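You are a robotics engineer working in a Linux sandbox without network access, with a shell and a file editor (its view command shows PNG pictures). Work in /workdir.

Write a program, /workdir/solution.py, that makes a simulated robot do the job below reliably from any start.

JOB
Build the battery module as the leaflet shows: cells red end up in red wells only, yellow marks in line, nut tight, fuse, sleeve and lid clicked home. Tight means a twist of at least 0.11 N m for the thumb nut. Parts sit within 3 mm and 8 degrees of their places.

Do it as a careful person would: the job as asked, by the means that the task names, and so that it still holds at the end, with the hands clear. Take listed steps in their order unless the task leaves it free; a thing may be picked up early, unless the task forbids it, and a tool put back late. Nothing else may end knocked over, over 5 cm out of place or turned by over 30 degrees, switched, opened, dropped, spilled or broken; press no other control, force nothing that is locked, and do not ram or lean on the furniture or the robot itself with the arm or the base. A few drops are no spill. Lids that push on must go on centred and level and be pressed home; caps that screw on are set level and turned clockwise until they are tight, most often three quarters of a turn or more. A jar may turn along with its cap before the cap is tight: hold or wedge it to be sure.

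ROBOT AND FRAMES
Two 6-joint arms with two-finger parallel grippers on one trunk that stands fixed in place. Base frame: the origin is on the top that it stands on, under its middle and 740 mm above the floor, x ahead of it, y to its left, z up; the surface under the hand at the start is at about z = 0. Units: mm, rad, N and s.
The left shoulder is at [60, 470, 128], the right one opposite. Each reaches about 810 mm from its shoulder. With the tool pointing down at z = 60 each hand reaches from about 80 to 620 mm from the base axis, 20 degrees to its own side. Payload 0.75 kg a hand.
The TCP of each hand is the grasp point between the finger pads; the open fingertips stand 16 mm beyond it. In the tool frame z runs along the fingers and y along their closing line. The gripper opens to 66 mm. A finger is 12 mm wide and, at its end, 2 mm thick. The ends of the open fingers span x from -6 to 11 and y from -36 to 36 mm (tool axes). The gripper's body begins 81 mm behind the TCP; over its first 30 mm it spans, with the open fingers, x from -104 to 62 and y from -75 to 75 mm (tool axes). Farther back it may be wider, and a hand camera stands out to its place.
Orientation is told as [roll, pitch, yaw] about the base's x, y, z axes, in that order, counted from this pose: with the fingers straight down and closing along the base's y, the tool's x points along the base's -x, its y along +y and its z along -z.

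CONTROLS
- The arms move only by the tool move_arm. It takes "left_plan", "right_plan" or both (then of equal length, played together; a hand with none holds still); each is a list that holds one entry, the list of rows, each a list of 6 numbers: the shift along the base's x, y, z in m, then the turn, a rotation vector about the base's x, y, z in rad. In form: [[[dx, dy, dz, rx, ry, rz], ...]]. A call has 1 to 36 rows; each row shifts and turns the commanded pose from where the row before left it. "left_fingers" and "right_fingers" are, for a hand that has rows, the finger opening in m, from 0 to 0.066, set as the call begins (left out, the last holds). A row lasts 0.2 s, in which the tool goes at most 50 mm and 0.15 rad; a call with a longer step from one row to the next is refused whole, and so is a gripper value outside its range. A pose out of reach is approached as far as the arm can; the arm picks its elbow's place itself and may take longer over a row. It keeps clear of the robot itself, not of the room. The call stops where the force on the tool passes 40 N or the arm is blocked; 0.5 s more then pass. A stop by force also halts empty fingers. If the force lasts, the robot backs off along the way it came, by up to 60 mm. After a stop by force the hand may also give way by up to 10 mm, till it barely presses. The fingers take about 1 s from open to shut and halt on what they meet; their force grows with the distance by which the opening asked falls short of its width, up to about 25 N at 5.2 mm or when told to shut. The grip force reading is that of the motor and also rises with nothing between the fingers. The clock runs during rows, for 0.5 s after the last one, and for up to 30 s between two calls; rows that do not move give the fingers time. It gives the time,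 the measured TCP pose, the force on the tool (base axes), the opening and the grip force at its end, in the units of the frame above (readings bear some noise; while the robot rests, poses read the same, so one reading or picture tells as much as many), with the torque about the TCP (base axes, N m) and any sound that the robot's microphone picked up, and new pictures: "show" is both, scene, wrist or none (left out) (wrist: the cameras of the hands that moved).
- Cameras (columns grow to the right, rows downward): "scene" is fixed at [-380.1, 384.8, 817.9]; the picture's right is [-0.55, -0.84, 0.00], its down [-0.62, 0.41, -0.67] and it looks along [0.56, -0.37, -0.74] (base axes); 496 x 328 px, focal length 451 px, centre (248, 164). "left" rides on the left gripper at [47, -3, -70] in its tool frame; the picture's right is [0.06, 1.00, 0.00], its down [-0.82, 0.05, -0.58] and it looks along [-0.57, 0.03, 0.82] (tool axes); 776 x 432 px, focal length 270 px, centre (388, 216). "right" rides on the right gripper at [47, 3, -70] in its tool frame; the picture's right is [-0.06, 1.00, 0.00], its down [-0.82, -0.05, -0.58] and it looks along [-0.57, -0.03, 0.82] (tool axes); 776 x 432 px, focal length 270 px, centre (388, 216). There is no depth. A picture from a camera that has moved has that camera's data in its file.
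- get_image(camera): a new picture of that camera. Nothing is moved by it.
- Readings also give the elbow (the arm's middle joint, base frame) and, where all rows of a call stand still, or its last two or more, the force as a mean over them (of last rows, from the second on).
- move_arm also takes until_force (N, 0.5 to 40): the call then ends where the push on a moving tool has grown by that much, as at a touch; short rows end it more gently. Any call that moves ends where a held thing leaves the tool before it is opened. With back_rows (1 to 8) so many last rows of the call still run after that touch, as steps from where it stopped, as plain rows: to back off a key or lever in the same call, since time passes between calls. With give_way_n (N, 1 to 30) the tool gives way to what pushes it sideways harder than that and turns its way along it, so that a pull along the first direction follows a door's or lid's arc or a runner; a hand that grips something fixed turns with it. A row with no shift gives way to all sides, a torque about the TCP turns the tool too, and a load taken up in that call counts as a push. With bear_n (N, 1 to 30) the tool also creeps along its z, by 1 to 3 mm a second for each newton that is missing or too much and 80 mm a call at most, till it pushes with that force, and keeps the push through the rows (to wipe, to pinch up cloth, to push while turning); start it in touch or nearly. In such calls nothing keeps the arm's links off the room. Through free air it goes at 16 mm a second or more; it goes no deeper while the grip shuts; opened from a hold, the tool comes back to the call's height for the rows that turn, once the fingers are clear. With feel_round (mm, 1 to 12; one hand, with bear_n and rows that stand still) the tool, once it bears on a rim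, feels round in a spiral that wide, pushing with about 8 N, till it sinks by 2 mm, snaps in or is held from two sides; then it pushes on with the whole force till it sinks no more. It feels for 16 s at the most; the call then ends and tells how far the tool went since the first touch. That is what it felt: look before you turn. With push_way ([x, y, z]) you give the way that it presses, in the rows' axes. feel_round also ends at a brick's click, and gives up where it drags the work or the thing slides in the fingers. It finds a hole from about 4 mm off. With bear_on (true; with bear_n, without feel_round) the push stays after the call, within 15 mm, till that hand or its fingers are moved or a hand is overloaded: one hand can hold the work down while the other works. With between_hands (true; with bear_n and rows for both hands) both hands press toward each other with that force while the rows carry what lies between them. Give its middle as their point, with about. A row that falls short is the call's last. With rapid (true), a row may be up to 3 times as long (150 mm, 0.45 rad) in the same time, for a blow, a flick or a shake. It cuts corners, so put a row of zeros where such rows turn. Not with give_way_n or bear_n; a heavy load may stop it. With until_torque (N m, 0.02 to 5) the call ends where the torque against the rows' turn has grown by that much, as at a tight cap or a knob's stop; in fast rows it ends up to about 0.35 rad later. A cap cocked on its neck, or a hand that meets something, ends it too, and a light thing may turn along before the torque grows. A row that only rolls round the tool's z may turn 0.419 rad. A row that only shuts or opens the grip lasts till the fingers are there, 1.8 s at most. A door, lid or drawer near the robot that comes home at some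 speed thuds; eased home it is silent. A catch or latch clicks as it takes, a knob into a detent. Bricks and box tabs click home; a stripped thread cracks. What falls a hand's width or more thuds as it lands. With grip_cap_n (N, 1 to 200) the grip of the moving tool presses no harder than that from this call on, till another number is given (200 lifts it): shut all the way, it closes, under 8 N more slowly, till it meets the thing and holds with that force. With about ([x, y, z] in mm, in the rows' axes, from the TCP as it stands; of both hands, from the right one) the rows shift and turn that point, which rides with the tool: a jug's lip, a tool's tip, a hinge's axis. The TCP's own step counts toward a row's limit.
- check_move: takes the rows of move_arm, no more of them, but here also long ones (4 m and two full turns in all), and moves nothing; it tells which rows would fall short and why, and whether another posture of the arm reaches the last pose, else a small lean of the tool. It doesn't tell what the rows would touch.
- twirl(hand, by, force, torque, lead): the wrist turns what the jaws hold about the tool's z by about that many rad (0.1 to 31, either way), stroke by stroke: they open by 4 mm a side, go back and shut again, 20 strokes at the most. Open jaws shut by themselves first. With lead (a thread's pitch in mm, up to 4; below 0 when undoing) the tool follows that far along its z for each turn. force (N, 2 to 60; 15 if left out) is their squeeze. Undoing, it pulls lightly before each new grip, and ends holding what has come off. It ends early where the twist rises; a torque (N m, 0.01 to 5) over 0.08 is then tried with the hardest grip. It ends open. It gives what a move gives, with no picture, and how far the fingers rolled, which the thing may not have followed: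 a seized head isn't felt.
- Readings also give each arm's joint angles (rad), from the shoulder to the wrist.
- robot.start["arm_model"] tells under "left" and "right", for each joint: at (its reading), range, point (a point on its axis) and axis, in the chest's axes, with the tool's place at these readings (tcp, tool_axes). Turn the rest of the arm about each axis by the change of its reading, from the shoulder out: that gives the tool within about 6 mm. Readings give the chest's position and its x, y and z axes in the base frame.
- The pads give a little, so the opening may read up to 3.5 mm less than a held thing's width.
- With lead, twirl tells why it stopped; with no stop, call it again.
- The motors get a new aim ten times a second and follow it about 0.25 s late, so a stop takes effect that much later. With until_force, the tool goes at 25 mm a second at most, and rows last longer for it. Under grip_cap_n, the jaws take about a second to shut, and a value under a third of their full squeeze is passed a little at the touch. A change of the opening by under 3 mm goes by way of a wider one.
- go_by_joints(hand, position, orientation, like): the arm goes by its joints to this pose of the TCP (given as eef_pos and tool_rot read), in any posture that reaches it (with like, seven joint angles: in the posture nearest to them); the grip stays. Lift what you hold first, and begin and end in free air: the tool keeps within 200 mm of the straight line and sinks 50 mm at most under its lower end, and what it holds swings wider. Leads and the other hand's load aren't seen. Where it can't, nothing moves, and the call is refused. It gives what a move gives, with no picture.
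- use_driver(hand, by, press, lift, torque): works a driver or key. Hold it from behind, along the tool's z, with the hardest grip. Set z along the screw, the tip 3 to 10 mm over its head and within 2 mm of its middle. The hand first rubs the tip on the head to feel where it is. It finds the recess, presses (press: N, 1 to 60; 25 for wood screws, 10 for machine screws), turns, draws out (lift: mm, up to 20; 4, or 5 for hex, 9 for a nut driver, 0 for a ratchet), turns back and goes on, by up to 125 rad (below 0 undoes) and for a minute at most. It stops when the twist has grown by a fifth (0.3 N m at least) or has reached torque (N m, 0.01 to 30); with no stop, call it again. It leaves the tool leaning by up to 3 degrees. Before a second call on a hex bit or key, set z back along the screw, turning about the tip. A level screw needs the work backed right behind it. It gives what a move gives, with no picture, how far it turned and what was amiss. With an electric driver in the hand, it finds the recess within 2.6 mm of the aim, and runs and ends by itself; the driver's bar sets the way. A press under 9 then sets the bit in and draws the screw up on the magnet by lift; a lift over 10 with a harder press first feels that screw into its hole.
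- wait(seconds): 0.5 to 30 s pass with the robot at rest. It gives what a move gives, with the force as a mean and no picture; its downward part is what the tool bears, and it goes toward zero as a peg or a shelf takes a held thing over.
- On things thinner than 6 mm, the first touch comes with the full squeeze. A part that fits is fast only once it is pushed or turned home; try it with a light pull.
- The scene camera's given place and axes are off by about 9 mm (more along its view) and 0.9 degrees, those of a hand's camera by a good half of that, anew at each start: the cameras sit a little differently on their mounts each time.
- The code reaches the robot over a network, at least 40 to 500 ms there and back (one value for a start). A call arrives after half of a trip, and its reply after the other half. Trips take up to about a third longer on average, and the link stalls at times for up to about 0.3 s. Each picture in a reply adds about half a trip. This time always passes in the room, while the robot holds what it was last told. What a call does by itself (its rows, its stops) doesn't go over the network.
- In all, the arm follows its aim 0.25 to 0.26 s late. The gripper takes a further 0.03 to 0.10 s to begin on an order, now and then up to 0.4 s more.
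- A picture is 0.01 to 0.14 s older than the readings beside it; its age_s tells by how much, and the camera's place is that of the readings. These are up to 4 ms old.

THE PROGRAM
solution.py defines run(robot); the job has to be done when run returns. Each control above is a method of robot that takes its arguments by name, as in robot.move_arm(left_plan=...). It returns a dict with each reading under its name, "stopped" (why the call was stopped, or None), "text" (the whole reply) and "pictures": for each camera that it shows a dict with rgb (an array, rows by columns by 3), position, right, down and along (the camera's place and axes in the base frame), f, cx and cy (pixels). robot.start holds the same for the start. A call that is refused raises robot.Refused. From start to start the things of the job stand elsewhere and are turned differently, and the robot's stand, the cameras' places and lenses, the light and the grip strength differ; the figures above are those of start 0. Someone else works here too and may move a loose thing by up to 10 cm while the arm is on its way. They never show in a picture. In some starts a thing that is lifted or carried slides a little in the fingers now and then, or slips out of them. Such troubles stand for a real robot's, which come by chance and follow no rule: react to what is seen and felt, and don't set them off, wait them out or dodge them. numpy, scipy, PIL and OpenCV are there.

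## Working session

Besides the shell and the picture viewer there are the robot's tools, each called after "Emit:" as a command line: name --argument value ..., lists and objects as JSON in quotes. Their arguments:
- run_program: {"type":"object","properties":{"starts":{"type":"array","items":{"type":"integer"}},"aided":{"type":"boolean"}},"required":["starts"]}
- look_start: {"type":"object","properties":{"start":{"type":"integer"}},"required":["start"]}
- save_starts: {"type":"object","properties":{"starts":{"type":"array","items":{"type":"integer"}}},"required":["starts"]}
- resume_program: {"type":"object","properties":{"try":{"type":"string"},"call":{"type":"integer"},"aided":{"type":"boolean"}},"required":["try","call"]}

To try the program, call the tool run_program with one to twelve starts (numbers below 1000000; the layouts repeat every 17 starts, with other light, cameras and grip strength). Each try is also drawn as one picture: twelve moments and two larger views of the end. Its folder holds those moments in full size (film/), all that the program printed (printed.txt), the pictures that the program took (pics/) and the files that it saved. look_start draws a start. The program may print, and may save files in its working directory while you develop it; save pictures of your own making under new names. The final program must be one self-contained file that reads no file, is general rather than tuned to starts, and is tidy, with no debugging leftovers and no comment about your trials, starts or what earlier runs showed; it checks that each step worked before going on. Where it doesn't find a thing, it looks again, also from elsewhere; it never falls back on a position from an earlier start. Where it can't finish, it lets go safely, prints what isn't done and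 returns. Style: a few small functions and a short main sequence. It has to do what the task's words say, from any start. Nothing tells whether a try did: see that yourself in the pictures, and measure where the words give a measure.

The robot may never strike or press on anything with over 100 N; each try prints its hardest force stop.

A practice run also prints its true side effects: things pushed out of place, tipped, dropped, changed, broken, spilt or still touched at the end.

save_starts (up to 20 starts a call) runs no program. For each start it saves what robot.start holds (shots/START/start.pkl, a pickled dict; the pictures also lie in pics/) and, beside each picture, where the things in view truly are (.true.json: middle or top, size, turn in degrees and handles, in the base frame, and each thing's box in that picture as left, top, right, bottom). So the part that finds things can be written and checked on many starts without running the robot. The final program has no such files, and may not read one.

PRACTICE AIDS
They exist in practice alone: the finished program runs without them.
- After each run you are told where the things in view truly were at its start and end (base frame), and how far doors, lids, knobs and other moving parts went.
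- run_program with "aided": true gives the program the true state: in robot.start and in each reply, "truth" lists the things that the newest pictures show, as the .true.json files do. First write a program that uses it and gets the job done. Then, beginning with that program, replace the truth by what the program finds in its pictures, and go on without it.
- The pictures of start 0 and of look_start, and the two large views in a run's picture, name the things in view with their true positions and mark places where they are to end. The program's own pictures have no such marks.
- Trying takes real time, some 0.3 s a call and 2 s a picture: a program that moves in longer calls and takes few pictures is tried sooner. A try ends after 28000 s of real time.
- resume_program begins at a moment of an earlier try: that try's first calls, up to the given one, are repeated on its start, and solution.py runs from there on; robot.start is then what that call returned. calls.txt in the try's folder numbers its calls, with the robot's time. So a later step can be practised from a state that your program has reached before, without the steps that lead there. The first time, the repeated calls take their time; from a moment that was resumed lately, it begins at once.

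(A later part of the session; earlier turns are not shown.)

```bash
cd /workdir && ls src dev && grep -n STIFFNESS -r src && wc -l src/* && cat dev/build.sh
```

```text
dev:
all17
b1.py
b2.py
bias.py
bias2.py
brief.sh
build.sh
c1.py
c2.py
c3.py
c4.py
c5.py
cal1.py
ch1.py
debug.py
ed.py
ev.sh
f1.py
fit_sag.py
geo_foot.py
k1.py
k2.py
k3.py
l1.py
lib0.py
lib1.py
list.py
m1.py
m2.py
mkresume.py
mont.py
moved.py
n1.py
n2.py
n3.py
n4.py
n5.py
n6.py
n7.py
notes.sh
off.py
p1.py
p2.py
par.sh
plot.py
pops.py
pops2.py
r1.py
r2.py
r3.py
r4.py
r5.py
r6.py
s1.py
s2.py
s3.py
s4.py
s5.py
s6.py
s7.py
s8.py
show.py
show2.py
sol.py
t1.py
t2.py
t3.py
t4.py
t5.py
t6.py
t7.py
t8.py
u1.py
vis1.py
w1.py
w2.py
y1.py
y2.py

src:
10_geometry.py
20_solids.py
25_shapes.py
30_vision.py
40_arm.py
45_ways.py
50_parts.py
55_bench.py
60_finding.py
70_plan.py
80_handling.py
85_survey.py
90_building.py
src/10_geometry.py:95:STIFFNESS = np.array([43, 265, 227, 78, 37, 10]) * 1000
  124 src/10_geometry.py
  122 src/20_solids.py
   46 src/25_shapes.py
  192 src/30_vision.py
  170 src/40_arm.py
   61 src/45_ways.py
  102 src/50_parts.py
   55 src/55_bench.py
  165 src/60_finding.py
  123 src/70_plan.py
  207 src/80_handling.py
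  103 src/85_survey.py
  220 src/90_building.py
 1690 total
#!/bin/bash
# build.sh [extra files...] : solution.py = src/* + extras ; dev/sol.py = src/* only
cd /workdir; cat src/*.py > dev/sol.py; cat src/*.py "$@" > solution.py; python -c "import ast;ast.parse(open('solution.py').read())" && wc -l solution.py
```

```bash
cd /workdir && cat src/10_* src/20_* src/25_* src/30_*
```

```text
"""Builds the battery module with two soft arms that are guided by their hand cameras.

Poses are 4 x 4 matrices in the base frame, in mm. A part's own frame stands on its
lowest point, turned as the part is to sit in the module.
"""
import collections
import contextlib
import copy
import functools
import itertools
import re

import cv2
import numpy as np
from numpy.linalg import inv, norm
from scipy.optimize import least_squares
from scipy.spatial.distance import cdist
from scipy.spatial.transform import Rotation
from scipy.stats import qmc

UP = np.array([0.0, 0.0, 1.0])


class Trouble(Exception):
    """A step did not go as meant."""


# ---------------------------------------------------------------- poses

def shift(x=0.0, y=0.0, z=0.0):
    return np.array([[1, 0, 0, x], [0, 1, 0, y], [0, 0, 1, z], [0, 0, 0, 1.0]])


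def turn_x(angle):
    c, s = np.cos(angle), np.sin(angle)
    return np.array([[1, 0, 0, 0], [0, c, -s, 0], [0, s, c, 0], [0, 0, 0, 1]])


def turn_y(angle):
    c, s = np.cos(angle), np.sin(angle)
    return np.array([[c, 0, s, 0], [0, 1, 0, 0], [-s, 0, c, 0], [0, 0, 0, 1]])


def turn_z(angle):
    c, s = np.cos(angle), np.sin(angle)
    return np.array([[c, -s, 0, 0], [s, c, 0, 0], [0, 0, 1, 0], [0, 0, 0, 1]])


def pointing(yaw, lean=0.0):
    """A tool whose camera faces the way of yaw and whose fingers lean that way from straight down."""
    return turn_z(yaw) @ turn_y(np.pi - lean)


def carry(pose, points):
    return np.asarray(points, float) @ pose[:3, :3].T + pose[:3, 3]


def nudge(pose, step):
    """The pose after a shift and a turn (rotation vector) in its own axes."""
    change = shift(*step[:3])
    change[:3, :3] = cv2.Rodrigues(np.array(step[3:], float))[0]
    return pose @ change


def between(pose, other):
    """The nudge that leads from one pose to the other."""
    change = inv(pose) @ other
    return np.r_[change[:3, 3], Rotation.from_matrix(change[:3, :3]).as_rotvec()]


def scatter(frame, reach, count=1500):
    """Moves that fill a range evenly; its reach is in mm and mrad of the frame's axes."""
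    steps = np.zeros((count, 6))
    steps[:, np.nonzero(reach)[0]] = 2 * qmc.Halton(np.count_nonzero(reach), scramble=False).random(count) - 1
    steps *= reach * MILLI
    moves = np.tile(np.eye(4), (count, 1, 1))
    moves[:, :3, 3], moves[:, :3, :3] = steps[:, :3], Rotation.from_rotvec(steps[:, 3:]).as_matrix()
    return frame @ moves @ inv(frame)


def heading(vector):
    return np.arctan2(vector[1], vector[0])


def around(count):
    return np.arange(count) * 2 * np.pi / count


# ---------------------------------------------------------------- kinematics

UPPER_ARM, FOREARM, HAND, CRANK = 305.9, 300.0, 199.75, 0.1959
JOINT_LOW = np.array([-2.9, -1.5, 0.52, -2.6, 0.25, -2.92])
JOINT_HIGH = np.array([2.9, 1.15, 2.75, 2.6, 2.12, 2.92])
FRICTION_BAND = np.array([4.4, 11.2, 5.9, 2.0, 1.5, 4.0]) / 1000
STIFFNESS = np.array([43, 265, 227, 78, 37, 10]) * 1000
MILLI = np.array([1, 1, 1, 1e-3, 1e-3, 1e-3])


def forward(q):
    """The tool's pose from the shoulder."""
    upper, fore = q[1] + CRANK, q[1] + q[2]
    wrist = shift(UPPER_ARM * np.sin(upper) + FOREARM * np.sin(fore), 0,
                  UPPER_ARM * np.cos(upper) + FOREARM * np.cos(fore))
    return turn_z(q[0]) @ wrist @ turn_y(fore) @ turn_z(q[3]) @ turn_y(q[4]) @ turn_z(q[5]) @ shift(z=HAND)


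def inverse(pose, least_bend=0.0):
    """The joint angles for a tool pose from the shoulder; a stretched arm where it is too far."""
    wrist = pose[:3, 3] - HAND * pose[:3, 2]
    bend = np.arccos(np.clip((wrist @ wrist - UPPER_ARM ** 2 - FOREARM ** 2) / (2 * UPPER_ARM * FOREARM), -1, 1))
    bend = max(bend, least_bend)
    upper = (np.arctan2(np.hypot(*wrist[:2]), wrist[2])
             - np.arctan2(FOREARM * np.sin(bend), UPPER_ARM + FOREARM * np.cos(bend)))
    hand = (turn_z(heading(wrist)) @ turn_y(upper + bend)).T @ pose
    return np.array([heading(wrist), upper - CRANK, bend + CRANK, heading(hand[:, 2]),
                     np.arccos(np.clip(hand[2, 2], -1, 1)), np.arctan2(hand[2, 1], -hand[2, 0])])


def sag(q):
    """How far the arm's weight bends the joints from their aim."""
    upper, fore = np.sin(q[1] + CRANK), np.sin(q[1] + q[2])
    out = (turn_y(q[1] + q[2]) @ turn_z(q[3]) @ turn_y(q[4]))[0, 2]
    return np.array([0, 26.5 * upper + 2.3 * fore + 7.6 * out, 13.4 * fore - 6.2 * out, 0, 4.5 * out, 0]) / 1000


# ---------------------------------------------------------------- solids

# each paint in the shade and in full light; the table's also stands for any background
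PAINTS = dict(table=((55, 70, 78), (130, 162, 188)), red=((60, 8, 7), (175, 55, 52)),
              white=((70, 74, 72), (225, 230, 226)), black=((11, 12, 14), (46, 51, 54)),
              steel=((75, 79, 78), (175, 180, 178)), grey=((58, 66, 70), (140, 148, 148)),
              blue=((19, 32, 57), (46, 88, 160)), yellow=((96, 86, 20), (215, 192, 45)),
              teal=((16, 53, 43), (52, 156, 120)), green=((22, 62, 34), (47, 126, 68)),
              brass=((48, 50, 27), (150, 126, 62)), pink=((72, 44, 61), (185, 116, 152)),
              slate=((9, 11, 16), (54, 62, 75)), bar=((60, 69, 86), (90, 101, 125)),
              dark=((1, 1, 1), (16, 16, 12)), finger=((14, 16, 18), (55, 58, 58)))
PAINT = {name: number for number, name in enumerate(PAINTS)}
FAR = 1e9


def strokes(starts, ends):
    """Points along straight edges, with the edges' directions."""
    points, ways = [], []
    for start, end in zip(np.array(starts, float), np.array(ends, float)):
        length = norm(end - start)
        count = int(np.clip(length / 2, 0, 16))
        points.append(np.linspace(start, end, count + 2)[1:-1])
        ways.append(np.tile((end - start) / length, (count, 1)))
    return np.vstack(points), np.vstack(ways)


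class Solid:
    """A simple shape whose side, top and bottom each have one paint."""

    def __init__(self, paints, at):
        names = paints.split()
        self.paints = np.array([PAINT[name] for name in (names + names[-1:] * 2)[:3]])
        self.pose = shift(*at)


class Rod(Solid):
    def __init__(self, paints, low, high, radius, at=(0, 0), bore=0.0):
        super().__init__(paints, at)
        self.low, self.high, self.radius, self.bore = low, high, radius, bore

    def hit(self, eye, rays):
        """How far each ray runs to this solid, and the paint that it meets."""
        square, along = (rays[:, :2] ** 2).sum(1) + 1e-12, rays[:, :2] @ eye[:2]

        def crossings(radius):
            root = np.sqrt(np.maximum(along ** 2 - square * (eye[:2] @ eye[:2] - radius ** 2), 0))
            return (-along - root) / square, (-along + root) / square

        ends = (np.array([[self.low], [self.high]]) - eye[2]) / (rays[:, 2] + 1e-12)
        first, last = crossings(self.radius)
        enter, leave = np.maximum(ends.min(0), first), np.minimum(ends.max(0), last)
        if self.bore:
            first, last = crossings(self.bore)
            enter = np.where((enter > first) & (enter < last), last, enter)
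        face = np.where(enter == ends.min(0), 1 + (rays[:, 2] > 0), 0)
        return np.where((enter < leave) & (enter > 0), enter, FAR), self.paints[face]

    def edges(self, eye):
        angles = heading(eye) + np.array([1, -1]) * np.arccos(min(1, self.radius / (norm(eye[:2]) + 1e-9)))
        flanks = self.radius * np.c_[np.cos(angles), np.sin(angles), [0, 0]]
        points, ways = strokes(flanks + self.low * UP, flanks + self.high * UP)
        for radius, height in itertools.product(filter(None, (self.radius, self.bore)), (self.low, self.high)):
            angles = around(60 if radius > 25 else 24 if radius > 4.8 else 12)
            points = np.vstack([points, np.c_[radius * np.cos(angles), radius * np.sin(angles), height + 0 * angles]])
            ways = np.vstack([ways, np.c_[-np.sin(angles), np.cos(angles), 0 * angles]])
        return points, ways


class Block(Solid):
    def __init__(self, paints, low, high, outline, at=(0, 0), top_outline=None):
        super().__init__(paints, at)
        bottom = np.insert(np.array(outline, float), 2, low, axis=1)
        top = np.insert(np.array(top_outline or outline, float), 2, high, axis=1)
        sides = np.cross(np.roll(bottom, -1, 0) - bottom, top - bottom)
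        self.normals = np.vstack([sides, UP, -UP])
        self.levels = np.r_[(sides * bottom).sum(1), high, -low]
        self.faces = np.r_[[0] * len(sides), 1, 2]
        self.lines = strokes([*top, *bottom, *bottom], [*np.roll(top, -1, 0), *np.roll(bottom, -1, 0), *top])

    def hit(self, eye, rays):
        slopes = self.normals @ rays.T
        runs = (self.levels - self.normals @ eye)[:, None] / (slopes + 1e-12)
        entries = np.where(slopes < 0, runs, -FAR)
        enter, leave = entries.max(0), np.where(slopes >= 0, runs, FAR).min(0)
        return np.where((enter < leave) & (enter > 0), enter, FAR), self.paints[self.faces[entries.argmax(0)]]

    def edges(self, _):
        return self.lines


def oblong(length, width):
    return [(x * length / 2, y * width / 2) for x, y in ((-1, -1), (1, -1), (1, 1), (-1, 1))]


def placed(solids, pose):
    moved = [copy.copy(solid) for solid in solids]
    for solid in moved:
        solid.pose = pose @ solid.pose
    return moved


def cast(solids, eye, rays):
    """How far each ray runs to the nearest solid, and the paint that it meets there."""
    depth, paint = np.full(len(rays), FAR), np.zeros(len(rays), int)
    for solid in solids:
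        axes = solid.pose[:3, :3]
        run, met = solid.hit((eye - solid.pose[:3, 3]) @ axes, rays @ axes)
        depth, paint = np.minimum(depth, run), np.where(run < depth, met, paint)
    return depth, paint


def edges_of(solids, eye):
    """Points on the solids' edges and outlines as seen from the eye, with their directions."""
    points, ways = [], []
    for solid in solids:
        axes = solid.pose[:3, :3]
        own_points, own_ways = solid.edges((eye - solid.pose[:3, 3]) @ axes)
        points.append(carry(solid.pose, own_points))
        ways.append(own_ways @ axes.T)
    return np.vstack(points), np.vstack(ways)


# ---------------------------------------------------------------- shapes of the things

def label_strip(paint, low, high):
    return [Block(paint, low, high, [(-43.4 * np.cos(angle), -43.4 * np.sin(angle)) for angle in half])
            for half in (np.linspace(-0.7, 0, 4), np.linspace(0, 0.7, 4))]


def fingers(opening):
    finger = Block('finger', -60, 12.8, [(-27, 7.6), (26.5, 7.6), (23.4, 37.3), (-27, 37.3)], (0, opening / 2),
                   [(-0.5, 0), (9.6, 0), (9.4, 1.8), (-0.5, 1.8)])
    return [finger] + placed([finger], np.diag([1.0, -1, 1, 1]))


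WELLS = [(0.0, 0.0, 'red')] + [(24.7 * np.cos(angle), 24.7 * np.sin(angle), paint)
                               for paint, first in (('red', np.pi / 6), ('white', np.pi / 2))
                               for angle in first + around(3)]
PINS = [(-22, 0), (22, 0)]
SOCKET, THREAD = -27, 6
BOARD_OUTLINE = [(27.5, 26), (10, 37), (-10, 37), (-27.5, 26), (-27.5, -26), (-10, -37), (10, -37), (27.5, -26)]
CHIPS = [(-19, 14, 8, 6), (-8, 24, 6, 8), (8, 24, 10, 10), (19, 14, 8, 6), (-19, -14, 4, 8), (19, -14, 4, 8)]

JIG_SHAPE = [Block('grey steel', 0, 8, oblong(120, 130)), Block('blue', 8, 17.8, oblong(8.1, 23.8), (48, 0)),
             *[Block('blue', 8, 17.8, oblong(23.8, 8.1), (0, y)) for y in (-48, 48)],
             *[Block('blue', 8, 17.8, oblong(10.1, 8.2), (-49, y)) for y in (-9.7, 9.7)]]
FOOT_SHAPE = [Rod('black', 8, 26, 43), Rod('black', 26, 32.5, 39), Block('yellow', 8, 24, oblong(8.2, 10.2), (-47, 0)),
              *[Rod(paint, 29, 53, 12.5, (x, y), bore=10.95) for x, y, paint in WELLS]]
CELL_SHAPE = [Rod('teal', 0.8, 68.7, 10.68), Rod('red teal', 60.4, 68.8, 10.7), Rod('teal red', 68, 69.9, 9.7),
              Rod('steel', 69, 70, 4.2), Rod('teal steel', 0, 2, 8.9)]
PLATE_SHAPE = [Rod('white', 10, 14, 38.3), Rod('white', 14, 30, 7), Rod('steel', 30, 50, 2.8),
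               Block('yellow', 14, 14.2, oblong(6.8, 11.8), (-33.4, 0)),
               *[Rod('brass', 14, 41, 2.3, pin) for pin in PINS],
               *[Block('grey', 14, 14.2, oblong(32, 10), (0, y)) for y in (-20, 20)]]
PILLAR_SHAPE = [Rod('brass', 0, 16, 5.95)]
BOARD_SHAPE = [Block('black', 0, 6.4, BOARD_OUTLINE), Block('green', 6.4, 8, BOARD_OUTLINE),
               *[Block('black', 8, 8.5, oblong(length, width), (x, y)) for x, y, length, width in CHIPS],
               *[Rod('dark', 7, 8.01, 3.05, hole) for hole in PINS + [(0, 0)]],
               *[Block('white', 8, 15, oblong(2.5, 17.6), (x, SOCKET)) for x in (-8.55, 8.55)],
               *[Block('white', 8, 15, oblong(19.6, 2.5), (0, SOCKET + y)) for y in (-7.55, 7.55)]]
NUT_SHAPE = [Rod('brass', 0, 8.5, 6.9), Rod('black', 8.5, 20, 12.35), Rod('dark', -0.01, 20.01, 3.1)]
FUSE_SHAPE = [Block('pink', 0, 24, oblong(13.7, 11.75)), Block('white', 23, 24.05, oblong(11.4, 9.35))]
SLEEVE_SHAPE = [Rod('black', 0, 136.2, 43.2, bore=40), Rod('dark', 0, 0.1, 40),
                *label_strip('white', 54.8, 95.6), *label_strip('blue', 95.6, 106.1)]
LID_SHAPE = [Rod('slate', 0, 7, 38.4), Rod('slate', 7, 9, 43), Rod('slate', 9, 15, 41.1),
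             Block('slate bar', 14, 15.05, oblong(8, 67))]


# ---------------------------------------------------------------- seeing

Fit = collections.namedtuple('Fit', 'pose share count information')


def balance(rgb):
    """The gains that even out the picture's exposure and colour cast by the table's blue."""
    pixels = np.float32(rgb[::4, ::4]).reshape(-1, 3)
    red, green, blue = np.log(pixels + 1).T
    table = pixels[(green > 4.1) & (blue - red > 0.15) & (blue - red < 0.75) & (blue > green) & (green > red + 0.05)]
    return np.float32((110, 140, 165) / np.median(table, 0) if len(table) > 100 else 1)


def tint(colours):
    logs = np.log(np.asarray(colours, np.float32) + 15)
    return np.stack([logs[..., 0] - logs[..., 1], logs[..., 2] - logs[..., 1], 0.3 * logs.mean(-1)], -1)


def likeness_table(shade, light):
    """For all tints, how well they go with a paint in any light and with some gloss on it."""
    tints, table = TINT_CORNER + TINT_STEP * np.indices(TINT_SIZE).reshape(3, -1).T, 0
    for gloss, mirrored in itertools.product((0, 0.1, 0.22, 0.36), ((130, 162, 188), (250, 250, 250))):
        known = tint((1 - gloss) * np.geomspace(shade, light, 7) + gloss * np.array(mirrored))
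        gaps = (cdist(tints, known) / (0.08 + 0.08 * norm(known[:, :2], axis=1))).min(1)
        table = np.maximum(table, (1 - 1.5 * gloss) * np.exp(-0.5 * gaps ** 2))
    return table.reshape(TINT_SIZE)


TINT_CORNER, TINT_STEP, TINT_SIZE = np.float32([-1.4, -1.6, 0.8]), 0.04, (75, 65, 24)
LIKENESS = np.float32([likeness_table(*paint) for paint in PAINTS.values()])
MEAN_TINTS = tint(list(PAINTS.values())).mean(1)


def likeness(tints, paints):
    cells = np.clip((tints - TINT_CORNER) / TINT_STEP + 0.5, 0, np.float32(TINT_SIZE) - 1).astype(int)
    return LIKENESS[paints, cells[..., 0], cells[..., 1], cells[..., 2]]


def edge_likeness(sides, paints):
    """How well the tints on the two sides of places go with the edge between two paints."""
    paints = paints[:, :, None]
    own, other = likeness(sides, paints), likeness(sides, paints[::-1])
    own = np.where(paints == 0, np.maximum(own, 0.7 * (1 - other)), own)
    first, second = MEAN_TINTS[paints]
    passage = ((sides[1] - sides[0]) * (second - first)).sum(-1) / (((second - first) ** 2).sum(-1) + 1e-3)
    return np.sqrt(own[0] * own[1]) * np.where(paints.min(0) == 0, 1, np.clip(3 * passage, 0, 1))


def sample(image, pixels):
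    pixels = pixels.astype(np.float32)
    return cv2.remap(image, pixels[..., 0], pixels[..., 1], cv2.INTER_LINEAR, borderMode=cv2.BORDER_REPLICATE)


class View:
    """A picture of a hand camera, in which shapes are fitted to the edges that it shows."""

    def __init__(self, arm, picture):
        self.arm, self.q, self.opening = arm, arm.q, arm.opening
        self.rgb, self.gains, self.shown = np.uint8(picture['rgb']), balance(picture['rgb']), {}
        self.focal, self.centre = picture['f'], np.array([picture['cx'], picture['cy']]) - 0.5
        self.locate()

    def locate(self):
        """Takes the camera's place from what is now known of the arm."""
        self.tool = self.arm.tool_at(self.q)
        self.camera = self.tool @ self.arm.mount
        self.eye = self.camera[:3, 3]
        self.fingers = placed(fingers(self.opening), self.tool)

    def colours(self, pixels):
        return sample(self.rgb, pixels) * self.gains

    def tints(self):
        return tint(cv2.blur(self.rgb, (3, 3)) * self.gains)

    def project(self, points):
        local = (np.asarray(points) - self.eye) @ self.camera[:3, :3]
        return local[..., :2] / np.maximum(local[..., 2:], 1) * self.focal + self.centre

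    def rays(self, pixels):
        return np.c_[(pixels - self.centre) / self.focal, np.ones(len(pixels))] @ self.camera[:3, :3].T

    def frames(self, pixels):
        return (np.abs(pixels - self.centre) < self.centre - 3).all(-1)

    def outline(self, solids, others):
        """The solids' visible edges: points, their normals in the picture and the paints on both sides."""
        points, ways = edges_of(solids, self.eye)
        pixels = self.project(points)
        normals = (self.project(points + 0.1 * ways) - pixels)[:, ::-1] * [1, -1]
        normals /= norm(normals, axis=1, keepdims=True) + 1e-9
        across = np.vstack([pixels + step * normals for step in (-1.6, -0.4, 0.4, 1.6)])
        depths, paints = (each.reshape(4, -1) for each in cast(solids + others, self.eye, self.rays(across)))
        depth = (points - self.eye) @ self.camera[:3, 2]
        clear = (paints[1] != paints[2]) & (paints[0] == paints[1]) & (paints[2] == paints[3])
        clear &= (paints != PAINT['finger']).all(0) | (not others)
        shown = clear & (depths[1:3].max(0) > depth - 0.7) & (depths[1:3].min(0) > depth - 6) & self.frames(pixels)
        return points[shown], normals[shown], paints[1:3, shown]

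    def trace(self, pixels, normals, paints, reach):
        """Where the picture passes from one paint to the other near each pixel, and whether it does."""
        steps = np.arange(-reach - 2, reach + 2.1, 0.5)
        line = pixels[:, None] + steps[:, None] * normals[:, None]
        colours = sum(self.colours(line + k * (normals[:, ::-1] * [1, -1])[:, None]) for k in (-1, 0, 1)) / 3
        tints = tint(colours)
        alike = edge_likeness(np.array([tints[:, :-8], tints[:, 8:]]), paints)
        slope = norm(colours[:, 5:-3] - colours[:, 3:-5], axis=2)
        contrast = slope / np.sqrt(4 * colours[:, 4:-4].mean(2) + 4)
        peak = (slope[:, 1:-1] >= slope[:, 2:]) & (slope[:, 1:-1] > slope[:, :-2])
        score = peak * (np.sqrt(contrast) * alike * (contrast > 0.35))[:, 1:-1]
        best, rows = score.argmax(1), np.arange(len(pixels))
        before, at, after = (slope[rows, best + k] for k in range(3))
        offsets = steps[5 + best] + 0.25 * (before - after) / np.minimum(before - 2 * at + after, -1e-6)
        found = score[rows, best] > 0.15
        return pixels + (found * offsets)[:, None] * normals, found

    def match(self, shape, pose, others, reach):
        """The shape's edge points in its own frame, their normals, and where and whether they are seen."""
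        points, normals, paints = self.outline(placed(shape, pose), self.fingers + list(others))
        if not len(points):
            return points, normals, normals, np.zeros(0, bool)
        return (carry(inv(pose), points), normals, *self.trace(self.project(points), normals, paints, reach))

    def misses(self, pose, points, normals, targets, found):
        """By how many pixels the edges miss their targets, and how a nudge of the pose changes that."""
        seen = inv(self.camera) @ pose
        local = carry(seen, points)
        pulls = np.c_[normals, -(normals * local[:, :2]).sum(1) / local[:, 2]] * self.focal / local[:, 2:] @ seen[:3, :3]
        return ((targets - self.project(carry(pose, points))) * normals).sum(1), np.c_[pulls, np.cross(points, pulls)], found

    def scores(self, solids, moves, others, blur):
        """How well the solids' edges match the picture after each of the moves, give or take blur pixels."""
        points, normals, paints = self.outline(solids, self.fingers + list(others))
        if len(points) < 6:
            return np.zeros(len(moves))
        some = np.linspace(0, len(points) - 1, min(len(points), 64)).astype(int)
        points, aside = points[some], normals[some] @ self.camera[:3, :2].T
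        aside *= (points - self.eye) @ self.camera[:3, 2:3] * blur / self.focal
        spots = self.project(np.inner([points - aside, points + aside], moves[:, :3, :3]) + moves[:, :3, 3])
        sides = tint([self.colours(side) for side in spots])
        return np.where(self.frames(spots[0]), edge_likeness(sides, paints[:, some]), 0.2).mean(0)

    def favours(self, solids, others):
        """How much better the picture goes with the solids than without them, from -1 to 1."""
        corners = np.clip(self.project(edges_of(solids, self.eye)[0]), 0, 2 * self.centre)
        pixels = corners.min(0) + np.ptp(corners, axis=0) * np.indices((40, 40)).reshape(2, -1).T / 39
        with_them, without = (cast(scene + self.fingers, self.eye, self.rays(pixels))[1] for scene in (solids + others, others))
        tints = tint(self.colours(pixels[None])[0])
        return (likeness(tints, with_them) - likeness(tints, without)).sum() / ((with_them != without).sum() + 10)

    def steepness(self):
        """How steeply each pixel looks down; zero at the fingers and toward the horizon."""
        rows, columns = self.rgb.shape[:2]
        rays = self.rays(np.mgrid[1.5:rows:4, 1.5:columns:4][::-1].reshape(2, -1).T)
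        down = -rays[:, 2] / norm(rays, axis=1) * (cast(self.fingers, self.eye, rays)[0] == FAR)
        down = cv2.erode(np.float32(down * (down > 0.4)).reshape(rows // 4, -1), np.ones((5, 5)))
        return cv2.resize(down, (columns, rows), interpolation=cv2.INTER_NEAREST)

    def showing(self, paint):
        """How well each pixel goes with the paint, weighted by its steepness."""
        if paint not in self.shown:
            self.shown = {paint: np.uint8(255 * likeness(self.tints(), PAINT[paint]) ** 2)}
        return self.shown[paint] * self.steepness / 255


def fit_shape(views, shape, guess, spread, others=(), reaches=(6, 3, 2, 2)):
    """The shape's pose; spread tells how far off the guess may be, in mm and mrad of its own axes."""
    pose, trust = guess, np.diag(1 / (spread * MILLI) ** 2)
    for reach in reaches:
        matches = [view.match(shape, pose, others, reach) for view in views]
        for turn in range(5):
            misses, slopes, found = map(np.concatenate, zip(*(view.misses(pose, *match)
                                                             for view, match in zip(views, matches))))
            weights = found / (1 + (misses / max(0.6, reach / 2 / (1 + turn))) ** 2) ** 2
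            information = slopes.T @ (weights[:, None] * slopes) + trust
            pull = slopes.T @ (weights * misses) - trust @ between(guess, pose)
            pose = nudge(pose, np.linalg.solve(information, pull))
    count = (found & (np.abs(misses) < 0.8 + 0.2 * len(views))).sum()
    return Fit(pose, count / (len(found) + 4), count, information)


def seek_shape(view, shape, guess, spread, moves, others=()):
    """The fit near the guess, or else a clearly better one after one of the moves."""
    near = fit_shape([view], shape, guess, spread, others)
    if near.share > 0.7:
        return near
    scores = view.scores(placed(shape, guess), moves, others, 2.5)
    fits = [fit_shape([view], shape, move @ guess, spread, others) for move in moves[np.argsort(-scores)[:3]]]
    return max((fit for fit in fits if fit.share > near.share + 0.14 and fit.count > near.count),
               key=lambda fit: fit.share, default=near)
```

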